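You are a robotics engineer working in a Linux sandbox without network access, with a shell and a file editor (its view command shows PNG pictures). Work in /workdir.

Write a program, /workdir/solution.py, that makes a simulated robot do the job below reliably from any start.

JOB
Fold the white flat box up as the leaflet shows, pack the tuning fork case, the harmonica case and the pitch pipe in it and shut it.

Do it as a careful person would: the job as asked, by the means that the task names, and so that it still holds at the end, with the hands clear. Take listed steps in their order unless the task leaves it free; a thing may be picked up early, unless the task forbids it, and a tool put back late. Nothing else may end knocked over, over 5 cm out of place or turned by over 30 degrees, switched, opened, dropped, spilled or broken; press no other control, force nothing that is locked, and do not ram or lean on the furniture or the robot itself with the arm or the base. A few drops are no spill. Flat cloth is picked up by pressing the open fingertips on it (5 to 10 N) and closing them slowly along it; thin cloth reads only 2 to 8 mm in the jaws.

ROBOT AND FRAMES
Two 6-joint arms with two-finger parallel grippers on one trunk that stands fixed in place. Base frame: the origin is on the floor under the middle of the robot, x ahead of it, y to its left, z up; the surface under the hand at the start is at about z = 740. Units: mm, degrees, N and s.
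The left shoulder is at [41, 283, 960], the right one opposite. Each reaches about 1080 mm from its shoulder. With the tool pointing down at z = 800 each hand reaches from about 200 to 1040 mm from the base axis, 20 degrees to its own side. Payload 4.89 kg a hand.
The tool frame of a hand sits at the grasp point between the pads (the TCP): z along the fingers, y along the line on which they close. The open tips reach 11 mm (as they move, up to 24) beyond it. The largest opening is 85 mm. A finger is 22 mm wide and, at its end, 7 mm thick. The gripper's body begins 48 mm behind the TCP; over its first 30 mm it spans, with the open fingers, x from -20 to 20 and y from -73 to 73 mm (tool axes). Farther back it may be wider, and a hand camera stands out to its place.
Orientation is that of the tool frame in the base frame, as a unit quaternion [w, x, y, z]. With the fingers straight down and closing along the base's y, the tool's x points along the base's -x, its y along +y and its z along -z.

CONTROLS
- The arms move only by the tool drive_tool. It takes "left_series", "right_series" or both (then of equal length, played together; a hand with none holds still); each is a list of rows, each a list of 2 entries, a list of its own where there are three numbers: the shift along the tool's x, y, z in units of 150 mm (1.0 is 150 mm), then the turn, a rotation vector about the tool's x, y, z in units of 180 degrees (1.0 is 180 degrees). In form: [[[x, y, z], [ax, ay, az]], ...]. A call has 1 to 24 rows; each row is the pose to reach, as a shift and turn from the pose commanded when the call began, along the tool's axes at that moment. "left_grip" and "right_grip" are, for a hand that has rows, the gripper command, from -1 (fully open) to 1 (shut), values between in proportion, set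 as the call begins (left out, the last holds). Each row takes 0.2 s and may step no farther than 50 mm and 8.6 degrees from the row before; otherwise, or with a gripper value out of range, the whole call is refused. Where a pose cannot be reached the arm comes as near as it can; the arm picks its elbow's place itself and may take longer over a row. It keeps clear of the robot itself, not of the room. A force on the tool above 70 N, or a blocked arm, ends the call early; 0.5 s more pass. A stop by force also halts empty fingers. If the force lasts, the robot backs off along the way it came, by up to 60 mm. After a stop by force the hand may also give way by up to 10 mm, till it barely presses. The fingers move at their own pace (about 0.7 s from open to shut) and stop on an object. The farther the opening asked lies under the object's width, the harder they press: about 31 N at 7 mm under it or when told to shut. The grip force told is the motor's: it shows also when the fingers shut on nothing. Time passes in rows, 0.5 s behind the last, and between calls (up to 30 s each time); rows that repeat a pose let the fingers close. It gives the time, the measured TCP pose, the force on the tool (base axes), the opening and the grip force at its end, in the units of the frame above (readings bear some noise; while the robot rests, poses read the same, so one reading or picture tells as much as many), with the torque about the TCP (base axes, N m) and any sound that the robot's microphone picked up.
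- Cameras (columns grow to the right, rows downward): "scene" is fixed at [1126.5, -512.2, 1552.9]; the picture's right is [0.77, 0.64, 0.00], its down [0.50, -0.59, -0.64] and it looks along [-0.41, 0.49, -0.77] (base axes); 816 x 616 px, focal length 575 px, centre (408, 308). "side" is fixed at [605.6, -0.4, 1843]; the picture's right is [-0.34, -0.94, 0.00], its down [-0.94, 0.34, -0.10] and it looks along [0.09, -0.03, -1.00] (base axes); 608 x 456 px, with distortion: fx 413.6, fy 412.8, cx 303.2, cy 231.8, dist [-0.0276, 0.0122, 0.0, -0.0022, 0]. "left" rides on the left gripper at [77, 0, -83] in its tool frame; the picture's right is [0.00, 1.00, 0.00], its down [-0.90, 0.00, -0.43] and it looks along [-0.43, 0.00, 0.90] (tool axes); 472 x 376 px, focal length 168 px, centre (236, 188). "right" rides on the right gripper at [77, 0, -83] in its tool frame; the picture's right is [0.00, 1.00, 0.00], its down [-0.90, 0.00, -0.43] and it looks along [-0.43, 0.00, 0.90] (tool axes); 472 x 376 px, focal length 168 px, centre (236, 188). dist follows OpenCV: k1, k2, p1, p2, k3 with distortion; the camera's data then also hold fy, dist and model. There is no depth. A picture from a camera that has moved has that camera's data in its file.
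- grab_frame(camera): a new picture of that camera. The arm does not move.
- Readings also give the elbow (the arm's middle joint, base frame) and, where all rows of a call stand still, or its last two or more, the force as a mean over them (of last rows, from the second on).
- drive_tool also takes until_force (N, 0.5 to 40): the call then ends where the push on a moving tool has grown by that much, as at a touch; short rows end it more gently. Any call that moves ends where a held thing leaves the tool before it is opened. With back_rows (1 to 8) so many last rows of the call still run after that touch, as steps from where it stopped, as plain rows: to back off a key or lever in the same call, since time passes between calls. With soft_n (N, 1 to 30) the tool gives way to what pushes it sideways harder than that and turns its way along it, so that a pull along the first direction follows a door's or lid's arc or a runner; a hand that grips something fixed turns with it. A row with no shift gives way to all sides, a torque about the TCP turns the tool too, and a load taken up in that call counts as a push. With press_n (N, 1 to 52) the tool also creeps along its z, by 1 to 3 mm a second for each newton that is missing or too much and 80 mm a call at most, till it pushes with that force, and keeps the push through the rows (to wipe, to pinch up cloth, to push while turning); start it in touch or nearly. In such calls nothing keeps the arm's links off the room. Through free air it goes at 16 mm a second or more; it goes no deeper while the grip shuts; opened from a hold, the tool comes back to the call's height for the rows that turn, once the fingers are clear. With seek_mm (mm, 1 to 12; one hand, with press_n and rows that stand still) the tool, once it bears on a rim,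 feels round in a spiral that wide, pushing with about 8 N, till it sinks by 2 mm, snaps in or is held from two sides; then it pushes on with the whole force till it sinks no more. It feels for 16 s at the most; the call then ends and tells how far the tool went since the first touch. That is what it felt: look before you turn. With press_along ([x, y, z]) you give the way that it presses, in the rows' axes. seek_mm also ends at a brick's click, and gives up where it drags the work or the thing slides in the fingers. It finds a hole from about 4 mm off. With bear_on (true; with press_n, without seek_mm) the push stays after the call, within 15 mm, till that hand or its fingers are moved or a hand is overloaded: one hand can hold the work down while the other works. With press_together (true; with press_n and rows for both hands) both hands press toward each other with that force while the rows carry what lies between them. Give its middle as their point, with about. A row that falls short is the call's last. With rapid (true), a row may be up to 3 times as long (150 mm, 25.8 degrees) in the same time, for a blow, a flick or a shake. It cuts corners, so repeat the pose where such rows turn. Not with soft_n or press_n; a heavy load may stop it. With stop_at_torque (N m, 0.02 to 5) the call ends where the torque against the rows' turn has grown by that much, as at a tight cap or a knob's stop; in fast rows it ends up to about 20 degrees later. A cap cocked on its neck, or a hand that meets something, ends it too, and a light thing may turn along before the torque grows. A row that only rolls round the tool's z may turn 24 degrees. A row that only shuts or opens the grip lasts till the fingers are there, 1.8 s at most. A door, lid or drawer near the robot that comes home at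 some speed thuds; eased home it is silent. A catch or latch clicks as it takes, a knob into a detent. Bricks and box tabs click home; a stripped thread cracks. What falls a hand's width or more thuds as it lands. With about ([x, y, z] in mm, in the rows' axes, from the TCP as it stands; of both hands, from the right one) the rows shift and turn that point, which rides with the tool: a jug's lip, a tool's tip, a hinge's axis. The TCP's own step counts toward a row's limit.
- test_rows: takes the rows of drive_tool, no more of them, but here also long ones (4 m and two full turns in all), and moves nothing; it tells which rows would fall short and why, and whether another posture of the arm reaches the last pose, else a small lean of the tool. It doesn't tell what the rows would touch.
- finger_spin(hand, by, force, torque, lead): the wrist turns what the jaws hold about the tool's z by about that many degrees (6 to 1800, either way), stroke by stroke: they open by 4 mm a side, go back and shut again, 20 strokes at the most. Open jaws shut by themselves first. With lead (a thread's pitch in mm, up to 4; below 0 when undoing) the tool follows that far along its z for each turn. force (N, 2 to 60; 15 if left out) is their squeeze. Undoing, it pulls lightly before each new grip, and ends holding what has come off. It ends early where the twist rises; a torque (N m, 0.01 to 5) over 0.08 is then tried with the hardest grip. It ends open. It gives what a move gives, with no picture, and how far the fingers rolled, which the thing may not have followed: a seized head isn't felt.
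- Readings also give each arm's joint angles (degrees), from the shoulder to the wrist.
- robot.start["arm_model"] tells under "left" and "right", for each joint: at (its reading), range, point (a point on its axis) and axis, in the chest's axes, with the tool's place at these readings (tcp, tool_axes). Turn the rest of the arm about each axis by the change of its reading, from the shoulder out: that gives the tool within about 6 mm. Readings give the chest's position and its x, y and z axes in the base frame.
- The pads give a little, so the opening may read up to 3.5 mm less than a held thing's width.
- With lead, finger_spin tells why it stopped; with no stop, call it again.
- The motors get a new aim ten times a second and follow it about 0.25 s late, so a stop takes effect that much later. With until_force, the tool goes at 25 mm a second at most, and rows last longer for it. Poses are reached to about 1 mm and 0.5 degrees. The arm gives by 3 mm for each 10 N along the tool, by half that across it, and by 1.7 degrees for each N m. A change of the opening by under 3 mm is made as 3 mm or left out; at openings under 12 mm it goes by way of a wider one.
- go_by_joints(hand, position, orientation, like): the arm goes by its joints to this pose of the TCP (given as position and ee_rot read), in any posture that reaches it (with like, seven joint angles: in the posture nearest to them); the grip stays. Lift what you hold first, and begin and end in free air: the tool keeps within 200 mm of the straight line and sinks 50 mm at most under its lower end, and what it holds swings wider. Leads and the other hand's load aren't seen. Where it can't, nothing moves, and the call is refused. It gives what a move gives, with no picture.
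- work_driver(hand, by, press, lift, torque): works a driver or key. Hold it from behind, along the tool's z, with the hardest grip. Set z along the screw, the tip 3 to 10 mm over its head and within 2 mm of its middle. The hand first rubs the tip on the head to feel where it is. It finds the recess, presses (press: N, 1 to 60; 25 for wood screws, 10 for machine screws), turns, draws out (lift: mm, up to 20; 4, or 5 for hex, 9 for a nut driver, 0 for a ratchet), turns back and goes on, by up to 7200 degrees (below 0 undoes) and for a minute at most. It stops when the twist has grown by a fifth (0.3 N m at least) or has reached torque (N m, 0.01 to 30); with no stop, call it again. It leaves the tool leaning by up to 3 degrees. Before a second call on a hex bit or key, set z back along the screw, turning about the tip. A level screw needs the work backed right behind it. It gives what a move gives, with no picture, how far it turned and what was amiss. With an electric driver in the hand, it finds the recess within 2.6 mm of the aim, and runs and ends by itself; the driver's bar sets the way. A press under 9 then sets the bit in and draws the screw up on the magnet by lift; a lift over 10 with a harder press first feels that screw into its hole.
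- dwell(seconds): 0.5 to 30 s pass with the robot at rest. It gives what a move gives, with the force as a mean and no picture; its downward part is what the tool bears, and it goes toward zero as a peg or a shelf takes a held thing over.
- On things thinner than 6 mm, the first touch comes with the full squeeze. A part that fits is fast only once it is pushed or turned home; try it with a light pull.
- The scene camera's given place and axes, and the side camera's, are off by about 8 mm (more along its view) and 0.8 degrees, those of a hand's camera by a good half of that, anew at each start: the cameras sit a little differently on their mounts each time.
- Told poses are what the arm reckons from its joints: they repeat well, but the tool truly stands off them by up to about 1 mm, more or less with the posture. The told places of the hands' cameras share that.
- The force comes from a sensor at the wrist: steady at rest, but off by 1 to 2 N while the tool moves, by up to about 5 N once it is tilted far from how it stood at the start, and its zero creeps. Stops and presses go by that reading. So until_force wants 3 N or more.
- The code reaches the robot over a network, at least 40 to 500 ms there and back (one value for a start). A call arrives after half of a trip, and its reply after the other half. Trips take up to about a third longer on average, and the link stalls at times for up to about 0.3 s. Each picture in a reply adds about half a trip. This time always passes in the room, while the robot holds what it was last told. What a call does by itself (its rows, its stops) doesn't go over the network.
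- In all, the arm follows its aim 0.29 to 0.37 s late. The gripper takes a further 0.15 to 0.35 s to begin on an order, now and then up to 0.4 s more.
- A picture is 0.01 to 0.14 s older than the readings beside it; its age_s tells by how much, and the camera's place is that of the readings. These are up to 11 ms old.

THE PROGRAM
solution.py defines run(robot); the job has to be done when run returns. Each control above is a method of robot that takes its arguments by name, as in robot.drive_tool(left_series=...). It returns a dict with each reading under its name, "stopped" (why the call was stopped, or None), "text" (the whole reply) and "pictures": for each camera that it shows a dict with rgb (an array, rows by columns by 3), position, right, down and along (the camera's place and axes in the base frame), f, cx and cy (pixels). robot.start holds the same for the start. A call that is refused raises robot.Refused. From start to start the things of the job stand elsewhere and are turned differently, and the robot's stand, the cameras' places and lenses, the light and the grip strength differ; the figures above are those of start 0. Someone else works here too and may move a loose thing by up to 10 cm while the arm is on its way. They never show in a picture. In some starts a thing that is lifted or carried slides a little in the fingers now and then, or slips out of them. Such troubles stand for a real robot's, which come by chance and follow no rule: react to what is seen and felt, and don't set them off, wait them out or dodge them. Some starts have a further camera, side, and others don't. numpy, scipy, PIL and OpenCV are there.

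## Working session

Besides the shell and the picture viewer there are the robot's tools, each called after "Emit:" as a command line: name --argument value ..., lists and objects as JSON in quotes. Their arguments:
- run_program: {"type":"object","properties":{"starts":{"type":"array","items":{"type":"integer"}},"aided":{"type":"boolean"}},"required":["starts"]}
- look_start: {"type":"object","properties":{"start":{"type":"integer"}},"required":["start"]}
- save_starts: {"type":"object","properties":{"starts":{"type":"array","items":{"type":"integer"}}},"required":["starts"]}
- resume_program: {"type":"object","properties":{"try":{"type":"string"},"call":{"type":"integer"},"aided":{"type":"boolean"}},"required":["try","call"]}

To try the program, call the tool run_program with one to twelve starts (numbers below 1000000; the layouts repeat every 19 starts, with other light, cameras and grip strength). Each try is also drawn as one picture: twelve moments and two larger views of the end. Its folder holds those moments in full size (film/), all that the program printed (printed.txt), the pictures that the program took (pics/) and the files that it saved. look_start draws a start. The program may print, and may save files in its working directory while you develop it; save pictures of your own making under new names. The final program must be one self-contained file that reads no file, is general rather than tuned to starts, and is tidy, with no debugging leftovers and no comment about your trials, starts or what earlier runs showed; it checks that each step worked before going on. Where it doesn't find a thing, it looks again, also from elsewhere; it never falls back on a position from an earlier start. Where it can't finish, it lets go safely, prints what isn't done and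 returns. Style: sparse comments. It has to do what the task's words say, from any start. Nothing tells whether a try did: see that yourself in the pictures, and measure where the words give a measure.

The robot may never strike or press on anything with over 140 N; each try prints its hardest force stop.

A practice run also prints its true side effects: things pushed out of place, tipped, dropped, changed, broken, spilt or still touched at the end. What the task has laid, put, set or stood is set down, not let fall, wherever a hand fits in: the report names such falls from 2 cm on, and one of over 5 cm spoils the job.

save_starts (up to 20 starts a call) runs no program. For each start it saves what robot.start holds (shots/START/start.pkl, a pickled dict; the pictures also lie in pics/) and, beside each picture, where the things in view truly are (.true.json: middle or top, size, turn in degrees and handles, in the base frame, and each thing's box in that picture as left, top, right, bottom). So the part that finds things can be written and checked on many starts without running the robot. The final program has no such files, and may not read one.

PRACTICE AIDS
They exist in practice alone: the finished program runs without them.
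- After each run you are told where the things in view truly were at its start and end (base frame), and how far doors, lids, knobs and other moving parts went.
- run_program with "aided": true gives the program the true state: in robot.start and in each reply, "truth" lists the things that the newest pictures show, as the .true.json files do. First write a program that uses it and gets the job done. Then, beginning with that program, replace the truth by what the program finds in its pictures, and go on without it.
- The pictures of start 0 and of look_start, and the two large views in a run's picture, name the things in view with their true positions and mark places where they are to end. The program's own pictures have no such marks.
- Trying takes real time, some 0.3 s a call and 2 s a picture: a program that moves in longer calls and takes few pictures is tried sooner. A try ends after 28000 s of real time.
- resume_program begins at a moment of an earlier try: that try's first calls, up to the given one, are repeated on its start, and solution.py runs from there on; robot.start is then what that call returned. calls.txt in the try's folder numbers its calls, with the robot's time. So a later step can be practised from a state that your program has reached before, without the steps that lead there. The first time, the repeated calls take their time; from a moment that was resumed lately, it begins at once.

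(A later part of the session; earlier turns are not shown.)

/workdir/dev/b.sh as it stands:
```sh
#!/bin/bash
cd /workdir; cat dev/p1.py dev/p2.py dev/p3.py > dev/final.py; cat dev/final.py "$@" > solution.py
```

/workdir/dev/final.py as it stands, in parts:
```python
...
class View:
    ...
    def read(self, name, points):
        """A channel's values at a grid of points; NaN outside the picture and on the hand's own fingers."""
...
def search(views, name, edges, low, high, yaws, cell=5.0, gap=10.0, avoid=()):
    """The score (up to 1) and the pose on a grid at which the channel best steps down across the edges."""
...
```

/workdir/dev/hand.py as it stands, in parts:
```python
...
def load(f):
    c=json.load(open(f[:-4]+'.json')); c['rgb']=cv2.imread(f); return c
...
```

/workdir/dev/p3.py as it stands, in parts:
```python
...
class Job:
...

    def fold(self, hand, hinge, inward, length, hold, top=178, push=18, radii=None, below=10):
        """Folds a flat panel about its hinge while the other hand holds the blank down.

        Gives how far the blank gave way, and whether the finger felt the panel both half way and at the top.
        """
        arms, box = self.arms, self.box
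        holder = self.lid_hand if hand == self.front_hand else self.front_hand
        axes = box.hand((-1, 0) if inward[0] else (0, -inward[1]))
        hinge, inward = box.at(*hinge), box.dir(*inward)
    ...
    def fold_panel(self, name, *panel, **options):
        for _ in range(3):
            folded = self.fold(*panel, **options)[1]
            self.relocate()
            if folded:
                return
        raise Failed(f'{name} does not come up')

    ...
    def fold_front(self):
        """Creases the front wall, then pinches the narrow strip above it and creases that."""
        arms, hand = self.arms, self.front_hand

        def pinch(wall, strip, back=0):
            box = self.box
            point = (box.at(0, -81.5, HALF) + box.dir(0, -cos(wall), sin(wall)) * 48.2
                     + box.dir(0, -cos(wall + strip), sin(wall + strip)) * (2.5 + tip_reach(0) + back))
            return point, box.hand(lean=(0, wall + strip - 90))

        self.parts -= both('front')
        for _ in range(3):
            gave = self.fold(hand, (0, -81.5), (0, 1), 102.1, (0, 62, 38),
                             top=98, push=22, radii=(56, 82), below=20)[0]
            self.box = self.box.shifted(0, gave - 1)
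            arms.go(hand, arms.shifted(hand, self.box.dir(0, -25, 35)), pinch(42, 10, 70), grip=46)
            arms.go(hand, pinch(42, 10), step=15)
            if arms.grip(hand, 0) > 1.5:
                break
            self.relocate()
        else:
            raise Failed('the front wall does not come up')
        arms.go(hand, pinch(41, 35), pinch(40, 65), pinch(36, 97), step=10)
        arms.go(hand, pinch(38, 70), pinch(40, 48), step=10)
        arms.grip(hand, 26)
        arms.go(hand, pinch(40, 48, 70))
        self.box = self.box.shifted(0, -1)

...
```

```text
truly, at the start (base frame, mm): white flat box middle [839.0, -138.0, 741.0], turned 30.0 degrees; tuning fork case middle [830.0, 258.0, 750.0], turned 172.0 degrees; white flat box inside top [838.0, -137.0, 743.0], turned 30.0 degrees; harmonica case middle [712.0, -384.0, 752.0], turned 68.0 degrees; pitch pipe middle [805.0, -430.0, 749.0], turned 140.0 degrees; white flat box lid flap middle [688.0, 124.0, 741.0], turned to 0.0 degrees (shut 90.0, open 0.0); white flat box left lid wing middle [638.0, -12.0, 741.0], turned to 0.0 degrees (shut 90.0, open 0.0); white flat box lid middle [736.0, 41.0, 741.0], turned to 0.0 degrees (shut 90.0, open 0.0); white flat box left front ear middle [788.0, -291.0, 741.0], turned to -0.0 degrees (shut 90.0, open 0.0); white flat box left side middle [734.0, -198.0, 741.0], turned to 0.0 degrees (shut 90.0, open 0.0); white flat box right lid wing middle [830.0, 98.0, 741.0], turned to 0.0 degrees (shut 90.0, open 0.0); white flat box left back ear middle [682.0, -107.0, 741.0], turned to 0.0 degrees (shut 90.0, open 0.0)
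truly, at the end (base frame, mm): white flat box middle [710.0, -83.0, 741.0], turned 0.0 degrees; tuning fork case middle [698.0, -29.0, 753.0], turned -180.0 degrees; white flat box inside top [710.0, -82.0, 743.0], turned 0.0 degrees; harmonica case middle [680.0, -107.0, 755.0], turned 0.0 degrees; pitch pipe middle [765.0, -79.0, 752.0], turned 116.0 degrees; white flat box left front ear middle [643.0, -162.0, 766.0], turned to 89.6 degrees (shut 90.0, open 0.0); white flat box wall top middle [711.0, -162.0, 790.0], turned to 88.3 degrees (shut 90.0, open 0.0); white flat box front wall middle [711.0, -165.0, 766.0], turned to 89.4 degrees (shut 90.0, open 0.0); white flat box inner wall middle [711.0, -158.0, 766.0], turned to 90.9 degrees (shut 90.0, open 0.0); white flat box lid flap middle [711.0, -153.0, 763.0], turned to 84.7 degrees (shut 90.0, open 0.0); white flat box right front ear middle [778.0, -161.0, 766.0], turned to 89.6 degrees (shut 90.0, open 0.0); white flat box left side middle [614.0, -84.0, 766.0], turned to 89.7 degrees (shut 90.0, open 0.0); white flat box left lid wing middle [618.0, -79.0, 768.0], turned to 89.2 degrees (shut 90.0, open 0.0); white flat box lid middle [710.0, -76.0, 786.0], turned to 94.9 degrees (shut 90.0, open 0.0); white flat box right lid wing middle [802.0, -78.0, 768.0], turned to 89.2 degrees (shut 90.0, open 0.0); white flat box right side middle [807.0, -83.0, 766.0], turned to 89.7 degrees (shut 90.0, open 0.0)
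truly, parts that move: white flat box lid flap turns from 90 (shut) to 0 (open) degrees: 0 at the start, -0.1 to 111.8 on the way, 84.7 at the end; white flat box left lid wing turns from 90 (shut) to 0 (open) degrees: 0 at the start, 0 to 172 on the way, 89.2 at the end; white flat box lid turns from 90 (shut) to 0 (open) degrees: 0 at the start, -0.9 to 95 on the way, 94.9 at the end; white flat box left front ear turns from 90 (shut) to 0 (open) degrees: -0 at the start, -78.9 to 145.5 on the way, 89.6 at the end; white flat box left side turns from 90 (shut) to 0 (open) degrees: 0 at the start, -1.5 to 161.3 on the way, 89.7 at the end; white flat box right lid wing turns from 90 (shut) to 0 (open) degrees: 0 at the start, 0 to 172 on the way, 89.2 at the end; white flat box left back ear turns from 90 (shut) to 0 (open) degrees: 0 at the start, -78.9 to 172 on the way, 89.4 at the end; white flat box back wall turns from 90 (shut) to 0 (open) degrees: -0 at the start, -0.1 to 90.6 on the way, 87.5 at the end
The box is folded, packed and shut.
end #298 t533 cpu 10

start 304: the program ran to its end; ended at 492 s after 281 calls; force stops 0; side effects: none; picture: runs/039_start304/film.png
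truly, at the start (base frame, mm): white flat box middle [808.0, -11.0, 741.0], turned 2.0 degrees; tuning fork case middle [805.0, 409.0, 750.0], turned 58.0 degrees; white flat box inside top [808.0, -9.0, 743.0], turned 2.0 degrees; harmonica case middle [864.0, -349.0, 752.0], turned -27.0 degrees; pitch pipe middle [667.0, -214.0, 749.0], turned 57.0 degrees; white flat box left lid wing middle [689.0, 194.0, 741.0], turned to 0.0 degrees (shut 90.0, open 0.0); white flat box left back ear middle [683.0, 89.0, 741.0], turned to 0.0 degrees (shut 90.0, open 0.0); white flat box left front ear middle [692.0, -123.0, 741.0], turned to -0.0 degrees (shut 90.0, open 0.0); white flat box lid middle [800.0, 195.0, 741.0], turned to 0.0 degrees (shut 90.0, open 0.0); white flat box lid flap middle [796.0, 291.0, 741.0], turned to 0.0 degrees (shut 90.0, open 0.0); white flat box back wall middle [804.0, 95.0, 741.0], turned to -0.0 degrees (shut 90.0, open 0.0); white flat box left side middle [688.0, -16.0, 741.0], turned to 0.0 degrees (shut 90.0, open 0.0); white flat box inner wall middle [815.0, -171.0, 741.0], turned to 0.0 degrees (shut 90.0, open 0.0); white flat box wall top middle [814.0, -144.0, 741.0], turned to -0.0 degrees (shut 90.0, open 0.0); white flat box front wall middle [813.0, -117.0, 741.0], turned to -0.0 degrees (shut 90.0, open 0.0); white flat box right lid wing middle [910.0, 203.0, 741.0], turned to 0.0 degrees (shut 90.0, open 0.0)
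truly, at the end (base frame, mm): white flat box middle [707.0, -23.0, 741.0], turned 0.0 degrees; tuning fork case middle [694.0, 30.0, 753.0], turned 0.0 degrees; white flat box inside top [707.0, -21.0, 743.0], turned 0.0 degrees; harmonica case middle [675.0, -48.0, 755.0], turned 0.0 degrees; pitch pipe middle [761.0, -21.0, 752.0], turned 32.0 degrees; white flat box left front ear middle [639.0, -101.0, 766.0], turned to 89.6 degrees (shut 90.0, open 0.0); white flat box wall top middle [707.0, -101.0, 790.0], turned to 87.3 degrees (shut 90.0, open 0.0); white flat box front wall middle [707.0, -105.0, 766.0], turned to 89.4 degrees (shut 90.0, open 0.0); white flat box inner wall middle [707.0, -98.0, 766.0], turned to 91.8 degrees (shut 90.0, open 0.0); white flat box lid flap middle [707.0, -93.0, 763.0], turned to 84.7 degrees (shut 90.0, open 0.0); white flat box left back ear middle [637.0, 56.0, 766.0], turned to 89.4 degrees (shut 90.0, open 0.0); white flat box right front ear middle [774.0, -101.0, 766.0], turned to 89.6 degrees (shut 90.0, open 0.0); white flat box back wall middle [707.0, 60.0, 766.0], turned to 87.5 degrees (shut 90.0, open 0.0); white flat box left side middle [610.0, -23.0, 766.0], turned to 89.7 degrees (shut 90.0, open 0.0); white flat box left lid wing middle [614.0, -18.0, 768.0], turned to 88.5 degrees (shut 90.0, open 0.0); white flat box lid middle [707.0, -16.0, 786.0], turned to 94.9 degrees (shut 90.0, open 0.0)
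truly, parts that move: white flat box left lid wing turns from 90 (shut) to 0 (open) degrees: 0 at the start, -0.2 to 172 on the way, 88.5 at the end; white flat box left back ear turns from 90 (shut) to 0 (open) degrees: 0 at the start, -77.9 to 172 on the way, 89.4 at the end; white flat box left front ear turns from 90 (shut) to 0 (open) degrees: -0 at the start, -77.9 to 144.5 on the way, 89.6 at the end; white flat box lid turns from 90 (shut) to 0 (open) degrees: 0 at the start, -0.8 to 95 on the way, 94.9 at the end; white flat box lid flap turns from 90 (shut) to 0 (open) degrees: 0 at the start, 0 to 112.3 on the way, 84.7 at the end; white flat box back wall turns from 90 (shut) to 0 (open) degrees: -0 at the start, -0.1 to 90.6 on the way, 87.5 at the end; white flat box left side turns from 90 (shut) to 0 (open) degrees: 0 at the start, -1.7 to 161 on the way, 89.7 at the end; white flat box inner wall turns from 90 (shut) to 0 (open) degrees: 0 at the start, 0 to 108.6 on the way, 91.8 at the end
The box is folded, packed and shut.
end #281 t492 cpu 10

start 337: the program ran to its end; ended at 521 s after 275 calls; force stops 0; side effects: none; picture: runs/039_start337/film.png
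truly, at the start (base frame, mm): white flat box middle [728.0, -148.0, 741.0], turned 33.0 degrees; tuning fork case middle [697.0, 410.0, 750.0], turned -81.0 degrees; white flat box inside top [727.0, -146.0, 743.0], turned 33.0 degrees; harmonica case middle [692.0, -453.0, 752.0], turned -82.0 degrees; pitch pipe middle [859.0, -472.0, 749.0], turned 59.0 degrees; white flat box lid flap middle [563.0, 106.0, 741.0], turned to 0.0 degrees (shut 90.0, open 0.0); white flat box left front ear middle [685.0, -304.0, 741.0], turned to -0.0 degrees (shut 90.0, open 0.0); white flat box lid middle [615.0, 25.0, 741.0], turned to 0.0 degrees (shut 90.0, open 0.0); white flat box left side middle [627.0, -214.0, 741.0], turned to 0.0 degrees (shut 90.0, open 0.0); white flat box right lid wing middle [706.0, 88.0, 741.0], turned to 0.0 degrees (shut 90.0, open 0.0); white flat box left lid wing middle [521.0, -32.0, 741.0], turned to 0.0 degrees (shut 90.0, open 0.0); white flat box wall top middle [801.0, -259.0, 741.0], turned to -0.0 degrees (shut 90.0, open 0.0); white flat box front wall middle [786.0, -236.0, 741.0], turned to -0.0 degrees (shut 90.0, open 0.0); white flat box inner wall middle [815.0, -282.0, 741.0], turned to -0.0 degrees (shut 90.0, open 0.0); white flat box back wall middle [670.0, -59.0, 741.0], turned to -0.0 degrees (shut 90.0, open 0.0); white flat box left back ear middle [570.0, -125.0, 741.0], turned to 0.0 degrees (shut 90.0, open 0.0)
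truly, at the end (base frame, mm): white flat box middle [607.0, -83.0, 741.0], turned -1.0 degrees; tuning fork case middle [596.0, -30.0, 753.0], turned 0.0 degrees; white flat box inside top [607.0, -81.0, 743.0], turned -1.0 degrees; harmonica case middle [578.0, -108.0, 755.0], turned 0.0 degrees; pitch pipe middle [662.0, -82.0, 752.0], turned 33.0 degrees; white flat box wall top middle [607.0, -162.0, 790.0], turned to 88.0 degrees (shut 90.0, open 0.0); white flat box front wall middle [607.0, -165.0, 766.0], turned to 89.4 degrees (shut 90.0, open 0.0); white flat box inner wall middle [607.0, -158.0, 766.0], turned to 91.1 degrees (shut 90.0, open 0.0); white flat box lid flap middle [607.0, -153.0, 763.0], turned to 84.7 degrees (shut 90.0, open 0.0); white flat box left front ear middle [539.0, -161.0, 765.0], turned to 89.6 degrees (shut 90.0, open 0.0); white flat box right front ear middle [674.0, -162.0, 766.0], turned to 89.6 degrees (shut 90.0, open 0.0); white flat box lid middle [607.0, -76.0, 786.0], turned to 94.9 degrees (shut 90.0, open 0.0); white flat box left side middle [511.0, -82.0, 766.0], turned to 90.1 degrees (shut 90.0, open 0.0); white flat box left lid wing middle [515.0, -77.0, 768.0], turned to 89.4 degrees (shut 90.0, open 0.0); white flat box right side middle [704.0, -84.0, 766.0], turned to 89.7 degrees (shut 90.0, open 0.0); white flat box right lid wing middle [700.0, -79.0, 768.0], turned to 89.7 degrees (shut 90.0, open 0.0)
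truly, parts that move: white flat box lid flap turns from 90 (shut) to 0 (open) degrees: 0 at the start, -0.1 to 113 on the way, 84.7 at the end; white flat box left front ear turns from 90 (shut) to 0 (open) degrees: -0 at the start, -78.6 to 145.6 on the way, 89.6 at the end; white flat box lid turns from 90 (shut) to 0 (open) degrees: 0 at the start, -0.8 to 95 on the way, 94.9 at the end; white flat box left side turns from 90 (shut) to 0 (open) degrees: 0 at the start, -1.9 to 161.2 on the way, 90.1 at the end; white flat box right lid wing turns from 90 (shut) to 0 (open) degrees: 0 at the start, 0 to 172 on the way, 89.7 at the end; white flat box left lid wing turns from 90 (shut) to 0 (open) degrees: 0 at the start, 0 to 172 on the way, 89.4 at the end; white flat box wall top turns from 90 (shut) to 0 (open) degrees: -0 at the start, -0.1 to 98.6 on the way, 88 at the end; white flat box front wall turns from 90 (shut) to 0 (open) degrees: -0 at the start, -0 to 91.2 on the way, 89.4 at the end
The box is folded, packed and shut.
end #275 t521 cpu 10

start 449: the program ran to its end; ended at 560 s after 274 calls; force stops 0; side effects: none; picture: runs/039_start449/film.png
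truly, at the start (base frame, mm): white flat box middle [651.0, 56.0, 741.0], turned 158.0 degrees; tuning fork case middle [744.0, 345.0, 750.0], turned -178.0 degrees; white flat box inside top [651.0, 54.0, 743.0], turned 158.0 degrees; harmonica case middle [672.0, -348.0, 752.0], turned -60.0 degrees; pitch pipe middle [783.0, -339.0, 749.0], turned -75.0 degrees; white flat box left lid wing middle [674.0, -180.0, 741.0], turned to 0.0 degrees (shut 90.0, open 0.0); white flat box lid flap middle [536.0, -224.0, 741.0], turned to 0.0 degrees (shut 90.0, open 0.0); white flat box right side middle [540.0, 102.0, 741.0], turned to 0.0 degrees (shut 90.0, open 0.0); white flat box lid middle [573.0, -135.0, 741.0], turned to -0.0 degrees (shut 90.0, open 0.0); white flat box right front ear middle [581.0, 201.0, 741.0], turned to -0.0 degrees (shut 90.0, open 0.0); white flat box left back ear middle [723.0, -87.0, 741.0], turned to 0.0 degrees (shut 90.0, open 0.0); white flat box right back ear middle [500.0, 4.0, 741.0], turned to 0.0 degrees (shut 90.0, open 0.0); white flat box front wall middle [691.0, 154.0, 741.0], turned to -0.0 degrees (shut 90.0, open 0.0); white flat box wall top middle [702.0, 179.0, 741.0], turned to -0.0 degrees (shut 90.0, open 0.0); white flat box back wall middle [611.0, -42.0, 741.0], turned to -0.0 degrees (shut 90.0, open 0.0); white flat box inner wall middle [712.0, 204.0, 741.0], turned to -0.0 degrees (shut 90.0, open 0.0)
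truly, at the end (base frame, mm): white flat box middle [611.0, 74.0, 741.0], turned -180.0 degrees; white flat box inside top [611.0, 72.0, 743.0], turned -180.0 degrees; harmonica case middle [580.0, 98.0, 755.0], turned 0.0 degrees; pitch pipe middle [665.0, 71.0, 752.0], turned -49.0 degrees; white flat box wall top middle [611.0, 152.0, 790.0], turned to 88.1 degrees (shut 90.0, open 0.0); white flat box front wall middle [611.0, 155.0, 766.0], turned to 89.4 degrees (shut 90.0, open 0.0); white flat box inner wall middle [611.0, 148.0, 766.0], turned to 91.0 degrees (shut 90.0, open 0.0); white flat box right front ear middle [544.0, 152.0, 765.0], turned to 89.6 degrees (shut 90.0, open 0.0); white flat box lid flap middle [611.0, 144.0, 763.0], turned to 84.7 degrees (shut 90.0, open 0.0); white flat box left front ear middle [678.0, 152.0, 766.0], turned to 89.6 degrees (shut 90.0, open 0.0); white flat box lid middle [611.0, 67.0, 786.0], turned to 94.9 degrees (shut 90.0, open 0.0); white flat box right side middle [515.0, 73.0, 766.0], turned to 90.2 degrees (shut 90.0, open 0.0); white flat box right lid wing middle [519.0, 69.0, 768.0], turned to 90.4 degrees (shut 90.0, open 0.0); white flat box left side middle [708.0, 74.0, 766.0], turned to 89.7 degrees (shut 90.0, open 0.0); white flat box left lid wing middle [703.0, 69.0, 768.0], turned to 90.5 degrees (shut 90.0, open 0.0); white flat box back wall middle [612.0, -9.0, 766.0], turned to 87.5 degrees (shut 90.0, open 0.0)
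truly, parts that move: white flat box left lid wing turns from 90 (shut) to 0 (open) degrees: 0 at the start, 0 to 172 on the way, 90.5 at the end; white flat box lid flap turns from 90 (shut) to 0 (open) degrees: 0 at the start, 0 to 112.6 on the way, 84.7 at the end; white flat box right side turns from 90 (shut) to 0 (open) degrees: 0 at the start, -1.7 to 161.4 on the way, 90.2 at the end; white flat box lid turns from 90 (shut) to 0 (open) degrees: -0 at the start, -0.7 to 95 on the way, 94.9 at the end; white flat box right front ear turns from 90 (shut) to 0 (open) degrees: -0 at the start, -78.9 to 146.1 on the way, 89.6 at the end; white flat box left back ear turns from 90 (shut) to 0 (open) degrees: 0 at the start, -73.8 to 172 on the way, 89.4 at the end; white flat box right back ear turns from 90 (shut) to 0 (open) degrees: 0 at the start, -78.9 to 172 on the way, 89.4 at the end; white flat box front wall turns from 90 (shut) to 0 (open) degrees: -0 at the start, -0 to 91 on the way, 89.4 at the end
The box is folded, packed and shut.
end #274 t560 cpu 10
```

```bash
cd /workdir; grep -h "loc #.*inbox" runs/039_start215/log.txt runs/039_start449/log.txt; for r in 039_start217 035_start96 035_start104; do echo == $r; grep -B9 -A26 ">>   fold" runs/$r/log.txt | grep -E "fold:|rel #|fold \(" | grep -v -E "station|bear" | sed -E 's/^(#[0-9]+) t[0-9]+ [a-z_]+:[0-9]+\/fold_panel:[0-9]+\//\1 /; s/\["stopped.*//; s/ w[0-9.-]+//g' | cut -c1-150; done
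```

```text
  loc #195 tuni [543.4  36.1] -1 base 3  inbox [-13.7  51.8]
  loc #211 harm [526.9 -41.7] -0 base 3  inbox [-29.5 -26.1]
  loc #236 pitc [610.3 -15.4] -0 base 3  inbox [53.8  1. ]
  loc #202 tuni [596.7  21.2] 0 base 3  inbox [-14.3  52.6]
  loc #219 harm [582.2  98.4] -0 base 3  inbox [-28.4 -24.7]
  loc #236 pitc [665.1  70.9] -0 base 3  inbox [54.3  3.2]
== 039_start217
#64 fold:912 l[-44.3  40.8  24.4] F[-13.    2.1  40. ] r*[160.1 -24.8  24.6] F[-0.  -0.4  1.2] 
#65 fold:916 l[-44.2  40.8  24.4] F[-13.5   2.6  40.4] r*[155.3 -25.   24.5] F[15.9  1.   4.4] 
#66 fold:921 l[-44.2  40.6  24.4] F[-12.2   1.6  39.4] r*[124.3 -25.4  35.1] F[0.5 0.3 0.9] 
#67 fold:923 l[-43.9  40.7  24.5] F[-11.7   1.5  39.8] r*[162.1 -24.8  27.5] F[-0.  -0.3  1.2] 
#68 fold:924/press:133 l[-43.8  40.7  24.5] F[-11.3   1.2  39.6] r*[155.5 -24.8  27.8] F[6.2 0.8 0.7] 
#69 fold:927 l[-43.7  40.6  24.5] F[-10.7   1.2  39. ] r*[144.4 -24.7  53.7] F[0.7 0.1 0.9] 
#70 fold:931 l[-43.4  40.6  24.5] F[-10.    0.7  38.8] r*[ 69.4 -24.7  28.2] F[0.3 0.2 1.1] 
#71 fold:933 l[-43.5  40.4  24.3] F[-9.9  0.8 39.5] r*[128.8 -25.8  59.2] F[ 0.5 -0.3  0.5] 
>>   fold (96.5, -25) gave 0.4 False
  rel #75 1.00 box [657.  -20.1] -0.4 | 
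#79 fold:912 l[-42.6  40.8  24.5] F[-11.9   2.3  39.4] r*[161.  -25.2  24.7] F[1.4 0.3 1.8] 
#80 fold:916 l[-42.4  40.7  24.5] F[-11.9   2.2  39.6] r*[154.2 -25.3  24.6] F[12.2  0.5  5.5] 
#81 fold:921 l[-42.4  40.7  24.5] F[-12.1   1.9  39.9] r*[148.2 -26.   42.9] F[20.6  1.2 10.5] 
#82 fold:923 l[-42.4  40.6  24.5] F[-11.2   1.6  38.9] r*[154.5 -23.4  24.4] F[-1.8 -0.9  4.6] 
#83 fold:924/press:133 l[-42.3  40.6  24.5] F[-11.7   1.6  39.3] r*[152.8 -23.8  24.8] F[6.9 0.2 2.4] 
#84 fold:927 l[-42.2  40.6  24.5] F[-11.1   1.4  39.5] r*[140.9 -24.2  47.9] F[ 4.6 -0.4 -1.2] 
#85 fold:931 l[-42.3  40.6  24.4] F[-9.4  1.1 38.9] r*[ 70.  -25.1  40.3] F[ 1.5 -2.8 22.2] 
#86 fold:933 l[-42.1  40.6  24.4] F[-10.2   1.1  39.3] r*[125.8 -25.7  53.3] F[0.3 0.2 0.3] 
  fold (96.5, -25) gave 1.5 True
  rel #90 1.00 box [657.3 -20.5] -0.9 | 
#192 fold:912 l*[ -1.1 337.9  23.7] F[ 0.2 -1.   2.3] r[ -0.5 142.2  25.6] F[-11.   -7.4  41.4] 
#193 fold:916 l*[ -0.6 333.1  23.7] F[-4.1 18.8  6.6] r[ -0.5 142.1  25.6] F[-10.1  -7.5  41. ] 
#194 fold:921 l*[ -0.7 296.5  34.9] F[ 0.1 -0.1  1.1] r[ -0.4 142.1  25.6] F[-10.1  -7.4  41.1] 
#195 fold:923 l*[  1.1 339.   26.8] F[ 0.  -0.7  1.3] r[ -0.3 142.1  25.6] F[-10.   -7.5  41.4] 
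#196 fold:924/press:133 l*[  0.7 333.3  26.6] F[0.1 8.8 1.5] r[ -0.3 142.1  25.6] F[-10.   -7.3  41.5] 
#197 fold:927 l*[  0.9 320.3  46.6] F[-0.3 -0.7  0.4] r[ -0.3 142.1  25.6] F[-9.4 -7.3 41. ] 
#198 fold:931 l*[ -0.1 282.3  52.6] F[0.  0.  0.7] r[ -0.2 142.2  25.6] F[-9.7 -6.8 41.2] 
#199 fold:933 l*[  0.1 324.4  40.6] F[ 0.  -0.6  1.3] r[ -0.2 142.2  25.6] F[-9.4 -7.5 40.7] 
>>   fold (0, 282.6) gave -0.1 False
  rel #203 0.99 box [661.5 -22.6] -1.2 | 
#207 fold:912 l*[ -0.5 338.6  23.8] F[ 0.  -1.3  2.4] r[  0.5 141.4  25.6] F[-10.7  -7.   39.7] 
#208 fold:916 l*[ -0.3 333.5  23.9] F[-2.4 18.2  6.2] r[  0.7 141.2  25.6] F[-9.7 -7.4 39.8] 
#209 fold:921 l*[ -0.4 321.8  37. ] F[-0.1 10.   6.9] r[  0.7 141.2  25.6] F[-9.7 -7.7 39.9] 
#210 fold:923 l*[ -0.2 338.1  26.2] F[ 0.3 -0.5  1.7] r[  0.8 141.2  25.6] F[-9.6 -7.2 40.1] 
#211 fold:924/press:133 l*[ -0.1 330.8  27.1] F[-1.   8.5  3.8] r[  0.8 141.2  25.6] F[-9.4 -7.4 39.5] 
#212 fold:927 l*[ -0.3 320.5  44.9] F[ 0.9  3.7 -0.9] r[  0.8 141.2  25.6] F[-9.7 -7.3 39.9] 
#213 fold:931 l*[  0.1 283.3  54.1] F[-1.9  3.8  1.4] r[  0.9 141.2  25.6] F[-9.5 -7.  39.9] 
#214 fold:933 l*[ -0.3 324.7  40. ] F[-0.2 -0.7  0.9] r[  0.9 141.2  25.6] F[-9.2 -6.8 39.5] 
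  fold (0, 282.6) gave -0.5 True
  rel #218 0.99 box [662.1 -22.9] -1.2 | 
== 035_start96
#57 fold:890/press:132 l*[-45.6  40.9  24.7] F[-11.7   2.6  40. ] r[160.4 -25.6  28. ] F[-0.2  0.5 -0.1] 
#58 fold:892 l[-45.4  40.8  24.7] F[-10.9   2.5  40. ] r*[161.  -25.9  23.7] F[-0.3  0.5  0.8] 
#59 fold:896 l[-45.3  40.8  24.7] F[-11.7   2.4  40.4] r*[155.4 -25.8  23.9] F[19.1  1.9  3.3] 
#60 fold:901 l[-45.3  40.6  24.7] F[-10.5   1.7  39.7] r*[120.6 -25.5  33.9] F[-0.1  0.6  0. ] 
#61 fold:903 l[-45.   40.7  24.8] F[-9.4  1.6 39.5] r*[161.9 -24.9  26.3] F[0.  0.2 0.4] 
#62 fold:904/press:132 l[-44.9  40.6  24.8] F[-9.7  1.2 40. ] r*[155.5 -25.9  27.2] F[ 8.   0.4 -0.2] 
#63 fold:907 l[-44.7  40.6  24.8] F[-8.8  1.1 39.8] r*[129.2 -24.9  53.8] F[ 0.   0.2 -0.1] 
#64 fold:911 l[-44.5  40.5  24.8] F[-7.9  0.8 39.4] r*[ 69.2 -25.   28.6] F[0.1 0.7 0.1] 
#65 fold:913 l[-44.6  40.5  24.8] F[-8.2  0.5 39.9] r*[128.6 -25.5  58.7] F[-0.5  0.4  0.2] 
>>   fold (96.5, -25) gave 0.3 False
  rel #69 1.00 box [712.7 -62.6] 0.5 err [ 0.3 -0.9] 0.0 | lfe=-37 ls=83 rs=3
#72 fold:890/press:132 l*[-44.5  40.3  24.7] F[-12.4   2.4  39.5] r[160.3 -24.7  28.7] F[-0.4  1.   0.1] 
#73 fold:892 l[-44.3  40.3  24.6] F[-11.6   2.   39.4] r*[160.3 -24.9  23.6] F[-0.7  0.7  3.3] 
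#74 fold:896 l[-44.2  40.3  24.6] F[-11.8   2.2  40.1] r*[155.2 -25.   23.8] F[18.4  1.6  7. ] 
#75 fold:901 l[-44.2  40.1  24.6] F[-13.2   2.6  40.5] r*[152.  -25.6  38.2] F[22.3  1.6  6.6] 
#76 fold:903 l[-44.2  40.1  24.6] F[-12.3   2.3  39.7] r*[156.5 -23.5  23.8] F[-1.2  0.1  2.5] 
#77 fold:904/press:132 l[-44.1  40.   24.6] F[-12.1   2.2  39.8] r*[154.2 -24.1  24. ] F[ 6.8 -0.1  2.5] 
#78 fold:907 l[-43.7  40.1  24.7] F[-11.6   2.3  39.7] r*[143.1 -24.2  47.9] F[ 3.6  0.3 -2.3] 
#79 fold:911 l[-43.6  40.   24.8] F[-10.5   1.6  39. ] r*[ 71.1 -24.8  40.2] F[ 1.  -2.1 19.7] 
#80 fold:913 l[-43.4  40.   24.7] F[-10.5   1.5  39.6] r*[125.9 -24.9  52.1] F[-0.3  0.6  0.2] 
  fold (96.5, -25) gave 0.5 True
  rel #84 1.00 box [713.1 -62.8] 0.1 err [-0.1 -1.6] -0.1 | lfe=-37 ls=83 rfe=-35 rs=82
== 035_start104
#184 fold:890/press:132 l[ -2.2 338.8  28.8] F[-0.6  0.3 -0.9] r*[ -0.2 140.8  25.3] F[-9.8 -6.5 39.1] 
#185 fold:892 l*[ -2.1 339.1  23.7] F[-0.1  0.5  0.8] r[ -0.1 140.8  25.3] F[-9.8 -6.5 41.3] 
#186 fold:896 l*[ -1.8 332.5  23.8] F[-0.7 16.8  3. ] r[ -0.1 140.8  25.3] F[-10.   -7.   41.1] 
#187 fold:901 l*[ -1.7 310.4  34.2] F[ 0.1  0.7 -0.7] r[ -0.  140.8  25.3] F[-9.7 -6.3 40.8] 
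#188 fold:903 l*[  0.4 338.6  26.9] F[-0.5  1.3 -0.1] r[ -0.  140.9  25.3] F[-9.9 -6.7 41.6] 
#189 fold:904/press:132 l*[ -0.4 334.8  26. ] F[-0.2  1.2 -0.8] r[ -0.  140.9  25.3] F[-9.5 -6.2 41.3] 
#190 fold:907 l*[ -0.1 320.   46.7] F[ 0.2  1.3 -0.5] r[ -0.  140.9  25.3] F[-9.5 -6.  40.9] 
#191 fold:911 l*[  0.1 282.3  52.6] F[-0.2  1.2 -0.8] r[  0.1 140.9  25.3] F[-9.3 -6.3 41.4] 
#192 fold:913 l*[ -0.6 324.   40. ] F[-0.7  0.6 -0.2] r[  0.1 140.9  25.3] F[-9.3 -6.3 41.5] 
>>   fold (0, 282.6) gave 0.5 False
  rel #196 0.98 box [609.8 -13.6] 0.5 err [0.9 0.3] -0.1 | fw=89 iw=93 lbe~93 lfe=90 llw~91 ls=90 lf=8 rbe=91 rfe=90 rlw=91 rs=90 wt=86
#199 fold:890/press:132 l[ -0.2 338.8  29.2] F[-0.1  1.1 -0.5] r*[ -0.5 141.3  25.2] F[-10.1  -6.3  39. ] 
#200 fold:892 l*[ -0.5 338.7  23.8] F[0.3 1.  0.6] r[ -0.5 141.3  25.2] F[-9.8 -6.2 38.8] 
#201 fold:896 l*[  0.6 332.4  23.7] F[-1.6 17.   3. ] r[ -0.5 141.3  25.2] F[-9.8 -6.9 38.9] 
#202 fold:901 l*[  0.9 319.5  36.2] F[1.4 7.7 3. ] r[ -0.4 141.3  25.2] F[-9.8 -6.6 39. ] 
#203 fold:903 l*[ -0.7 337.7  27.1] F[-0.1  1.4 -0.2] r[ -0.4 141.3  25.2] F[-10.1  -6.4  39.4] 
#204 fold:904/press:132 l*[ -0.7 332.9  26.2] F[-0.3  1.4 -0.8] r[ -0.4 141.3  25.2] F[-9.7 -6.2 38.6] 
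#205 fold:907 l*[ -0.6 322.8  46.3] F[-0.8  3.7 -1.8] r[ -0.3 141.4  25.2] F[-9.7 -6.2 39.1] 
#206 fold:911 l*[  0.2 282.3  53.6] F[-0.5  4.4  0.8] r[ -0.3 141.4  25.2] F[-9.6 -6.1 38.8] 
#207 fold:913 l*[ -0.7 323.9  39. ] F[ 0.   0.4 -0.7] r[ -0.3 141.4  25.2] F[-9.3 -6.1 38.9] 
  fold (0, 282.6) gave 0.6 True
  rel #211 0.99 box [609.9 -13.9] 0.5 err [0.9 0.6] -0.1 | fw=89 iw=93 lbe~93 lfe=90 llw~91 ls=90 lf=58 rbe=91 rfe=90 rlw=91 rs=90 wt=86
```

```bash
cd /workdir; python3 - <<'E'
s=open('dev/p3.py').read()
s=s.replace("""        for _ in range(3):
            folded = self.fold(*panel, **options)[1]
""","""        for push in (18, 18, 22, 22, 22):
            folded = self.fold(*panel, push=push, **options)[1]
""").replace("def fold(self, hand, hinge, inward, length, hold, top=178, push=18, radii=None, below=10):","def fold(self, hand, hinge, inward, length, hold, push, top=178, radii=None, below=10):").replace("top=98, push=22, radii","push=22, top=98, radii")
open('dev/p3.py','w').write(s)
E
cat dev/mock.py dev/mockhook.py
```

```text
import sys,json,glob,pickle,importlib.util; sys.path.insert(0,'/workdir/dev')
from kin import *
class Mock:
    class Refused(Exception): pass
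    def __init__(s,start,verbose=False):
        s.k=start; s.job=None; s.text=''; s.start=pickle.load(open(f'/workdir/shots/{start}/start.pkl','rb')); T={}
        for f in glob.glob(f'/workdir/shots/{start}/pics/*.true.json'):
            for t in json.load(open(f))['things']: T[t['name']]=t
        s.truth=s.start['truth']=list(T.values()); s.arm={h:Arm(h) for h in ('left','right')}; s.cmd={}; s.w={}; s.t=0; s.n=0; s.v=verbose; s.warn=[]
        for h,a in s.arm.items():
            s.cmd[h]=(np.array(s.start[h+'_position']),np.diag([-1.,1,-1])); a.q,_=a.ik(*s.cmd[h]); s.w[h]=85
    def reply(s,stopped=None):
        r={'stopped':stopped,'text':s.text,'time':s.t,'truth':s.truth,'pictures':{}}
        for h,(p,R) in s.cmd.items():
            q=Ro.from_matrix(R).as_quat(); r.update({h+'_position':p.tolist(),h+'_ee_rot':[q[3],*q[:3]],h+'_ft_force':[0,0,0],h+'_torque':[0,0,0],h+'_width':9.6 if s.w[h]<1 else s.w[h]+8*(round(s.w[h]) in (22,26,46)),h+'_gripper_force':0,h+'_joint angles':np.insert(np.degrees(s.arm[h].q),2,0).tolist()})
        return r
    def grab_frame(s,camera):
        s.n+=1; return {'truth':s.truth,'pictures':s.start['pictures']}
    def dwell(s,seconds): s.t+=seconds; s.n+=1; return s.reply()
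    def drive_tool(s,**k):
        s.text='click, click' if k.get('press_n')==23 else ''; s.n+=1; c0=dict(s.cmd); hs=[h for h in s.arm if h+'_series' in k]; n=len(k[hs[0]+'_series']); assert 1<=n<=24 and all(len(k[h+'_series'])==n for h in hs)
        for h in hs:
            if h+'_grip' in k: s.w[h]=(1-k[h+'_grip'])*42.5
        worst=(1e9,); err=0; el=999; low=1e9; j6=0; lf=999
        for i in range(n):
            for h in hs:
                d,rv=k[h+'_series'][i]; p=c0[h][0]+c0[h][1]@np.array(d)*150; R=c0[h][1]@Ro.from_rotvec(np.array(rv)*np.pi).as_matrix()
                assert np.linalg.norm(p-s.cmd[h][0])<=50.01 and np.degrees(Ro.from_matrix(R@s.cmd[h][1].T).magnitude())<=8.61
                s.cmd[h]=(p,R); a=s.arm[h]; a.q,e=a.ik(p,R); err=max(err,e); el=min(el,np.degrees(a.q[2])); j6=max(j6,abs(np.degrees(a.q[5])))
            S=[a.spheres(a.q,s.w[h]) for h,a in s.arm.items()]; g,ij=gap(*S)
            if g<worst[0]: worst=(g,i,[int(x) if x<NH else 'arm%d'%(x-NH) for x in ij])
            if s.job and i%2==(n-1)%2:
                B=s.job.leaflet.place(s.body); X=np.vstack(S); X=X[X[:,0]>s.job.leaflet.o[0]-150]
                if len(X): lf=min(lf,(np.linalg.norm(B[::3,None]-X[:,:3],axis=2)-X[:,3]).min())
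            low=min(low,min((x[NH:,2]-x[NH:,3]).min() for x in S))
        s.t+=n*.2+.8
        if s.v or err>.5 or worst[0]<15 or el<20 or low<800 or j6>165 or lf<20:
            import traceback
            st=[f.name+':%d'%f.lineno for f in traceback.extract_stack() if f.filename.endswith('solution.py') and f.name not in('move','go','run','_drive','<lambda>')]
            print('   MOCK #%d'%s.n,'/'.join(st[-3:]),hs,'err %.1f elbow %.0f j6 %.0f low %.0f gap %.0f leaflet %.0f'%(err,el,j6,low,worst[0],lf),worst[1:])
        return s.reply()
if __name__=='__main__':
    sp=importlib.util.spec_from_file_location('sol','/workdir/solution.py'); m=importlib.util.module_from_spec(sp); sp.loader.exec_module(m); Mock.body=m.LEAFLET_BODY
    for st in sys.argv[1:]:
        r=Mock(int(st)); print('start',st); m.run(r); print(' time %.0f calls %d'%(r.t,r.n))

import json,glob,pickle
LAY=pickle.load(open('/workdir/dev/lay.pkl','rb'))
def _survey(s):
    c,a,s.edge,lf,T=LAY[s.arms.robot.k%19]; s.box=Frame(c,half_turn(a),1 if abs(a)<90 else -1); s.leaflet=Frame(*lf)
    s.look_wide()
    for yaw in (80,-55,0): s.look_at_box(60,yaw)
    s.front_hand,s.lid_hand=('right','left')[::s.box.side]; s.arms.robot.job=s
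    for it in s.items: it.frame=Frame(*T[it.name])
    for it in s.items: s.locate(it)
Job.survey=_survey; Job.view=lambda s,h:None; Job.relocate=lambda s:s.look_at_box(); Job.contrast=lambda *a,**k:1; Item.shows_in=lambda *a:False; Item.measure=lambda *a:True
Job.things_stayed=lambda s:s.look_wide()
_fold=Job.fold; Job.fold=lambda s,*a,**k:(_fold(s,*a,**k)[0]*0+1,True)
_carry=Job.carry
def carry(s,it,g,goal,h):
    a=it.frame.o[:2].round(); _carry(s,it,g,goal,h); print('  ',it.name[:4],a,'->',it.frame.o[:2].round(),'open',g[2]-it.width,'cam %.0f'%np.degrees(np.arctan2(-g[1][1,0],-g[1][0,0])),end=';')
Job.carry=carry
_drag=Job.drag
def drag(s,r): print('   drag',r[0].o[:2].round(),r[-1].o[:2].round(),end=';'); _drag(s,r)
Job.drag=drag
```

```bash
cd /workdir; python3 - <<'E'
import json,glob,re
import numpy as np
edge={}
for f in glob.glob('runs/03[4589]*/log.txt'):
    s=int(re.search(r'start(\d+)',f)[1])%19; m=re.search(r'edge (\d+) leaflet \[\s*(\S+)\s+(\S+?)\s*\] (\S+)',open(f).read())
    if m: edge.setdefault(s,[]).append(tuple(float(x) for x in m.groups()))
for s in range(19):
    T={}
    for f in glob.glob(f'shots/{s}/pics/*.true.json'):
        for t in json.load(open(f))['things']: T[t['name']]=t
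    e=round(edge[s][0][0]/50)*50
    def p(n):
        t=T.get(n); return '%4d %4d %4d'%(t['centre'][0]-e,t['centre'][1],t['yaw']) if t else '   -    -    -'
    print(s,e,'|',' | '.join(p(n) for n in ('white flat box','tuning fork case','harmonica case','pitch pipe','flat box leaflet')),[ (int(x[1]-e),int(x[2]),int(x[3])) for x in edge[s]][:3])
E
```

```text
0 600 |  208  -11    2 |  205  409   58 |  264 -349  -27 |   67 -214   57 |    -    -    - [(442, -30, 0), (446, -30, 0)]
1 600 |  193  -28   26 |  194  371  103 |  137 -357  173 |  431 -286 -126 |    -    -    - [(441, 10, 15), (446, 10, 15), (445, 10, 15)]
2 450 |  166   74  179 |  255  345  167 |  403 -453  176 |  147 -407    2 |    -    -    - [(405, 0, 0), (405, 0, 0)]
3 550 |  156  -64   24 |  310  430  -72 |  196 -302   59 |  304 -306   55 |    -    -    - [(440, 40, 0), (446, 40, 0)]
4 500 |  182 -114   15 |  108  295   20 |  105 -416 -155 |  292 -398  -47 |    -    -    - [(426, -160, -15), (426, -160, -15)]
5 500 |  284  138  124 |  101  315  117 |  144 -291 -151 |  345 -280  -23 |    -    -    - [(491, -140, 6), (490, -140, 6)]
6 450 |  192  105    4 |  225  518  -69 |  168 -307 -158 |  456 -155 -155 |    -    -    - [(395, 150, -9), (395, 150, -9)]
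7 550 |  186   -9  -14 |  274  396  172 |  281 -275   70 |  109 -227  -35 |    -    -    - [(476, 80, -3), (475, 80, -6)]
8 550 |  202   59   50 |  152  476  -24 |   71 -311   69 |  381 -316   90 |    -    -    - [(452, 90, 9), (451, 85, 9)]
9 500 |  289   48   13 |  144  455   -6 |  250 -268  -18 |   62 -186  150 |    -    -    - [(486, 205, 6), (481, 205, 6)]
10 450 |  199  -17  -15 |  249  382  119 |  119 -386 -131 |  262 -326  158 |    -    -    - [(446, 75, 15), (445, 75, 15)]
11 450 |  176  -86    7 |  139  314 -156 |  181 -410   -2 |  364 -390 -133 |    -    -    - [(447, -45, -3), (445, -45, -3)]
12 500 |  151   56  158 |  244  345 -178 |  172 -348  -60 |  283 -339  -75 |    -    -    - [(396, 105, 9), (401, 105, 9), (400, 105, 9)]
13 500 |  255  -45    8 |  269  392 -100 |  216 -313  -62 |  332 -331 -161 |    -    -    - [(486, -55, 6), (486, -55, 6)]
14 500 |  228 -148   33 |  197  410  -81 |  192 -453  -82 |  359 -472   59 |    -    -    - [(446, -60, -9), (445, -60, -9), (451, -60, -12)]
15 550 |  197  -39   12 |  129  365  150 |  153 -301 -176 |  327 -372 -166 |    -    -    - [(421, -35, 6), (420, -35, 6)]
16 550 |  142   88 -158 |  284  394  114 |  422 -353 -104 |  253 -354  147 |    -    -    - [(436, -30, -6), (437, -30, -6)]
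17 600 |  238 -138   30 |  230  258  172 |  112 -384   68 |  205 -430  140 |    -    -    - [(441, -200, 6), (441, -195, 6), (441, -195, 6)]
18 450 |  171  124 -165 |  344  427  116 |  170 -300  -79 |  407 -231  -31 |    -    -    - [(481, 95, 0), (479, 95, 0)]
```

```bash
cd /workdir && cat dev/b.sh && dev/b.sh && awk 'length>120' dev/final.py | wc -l && wc -l solution.py && diff dev/final.py solution.py && echo same
```

```text
#!/bin/bash
cd /workdir; cat dev/p1.py dev/p2.py dev/p3.py > dev/final.py; cat dev/final.py "$@" > solution.py
0
1228 solution.py
same
```

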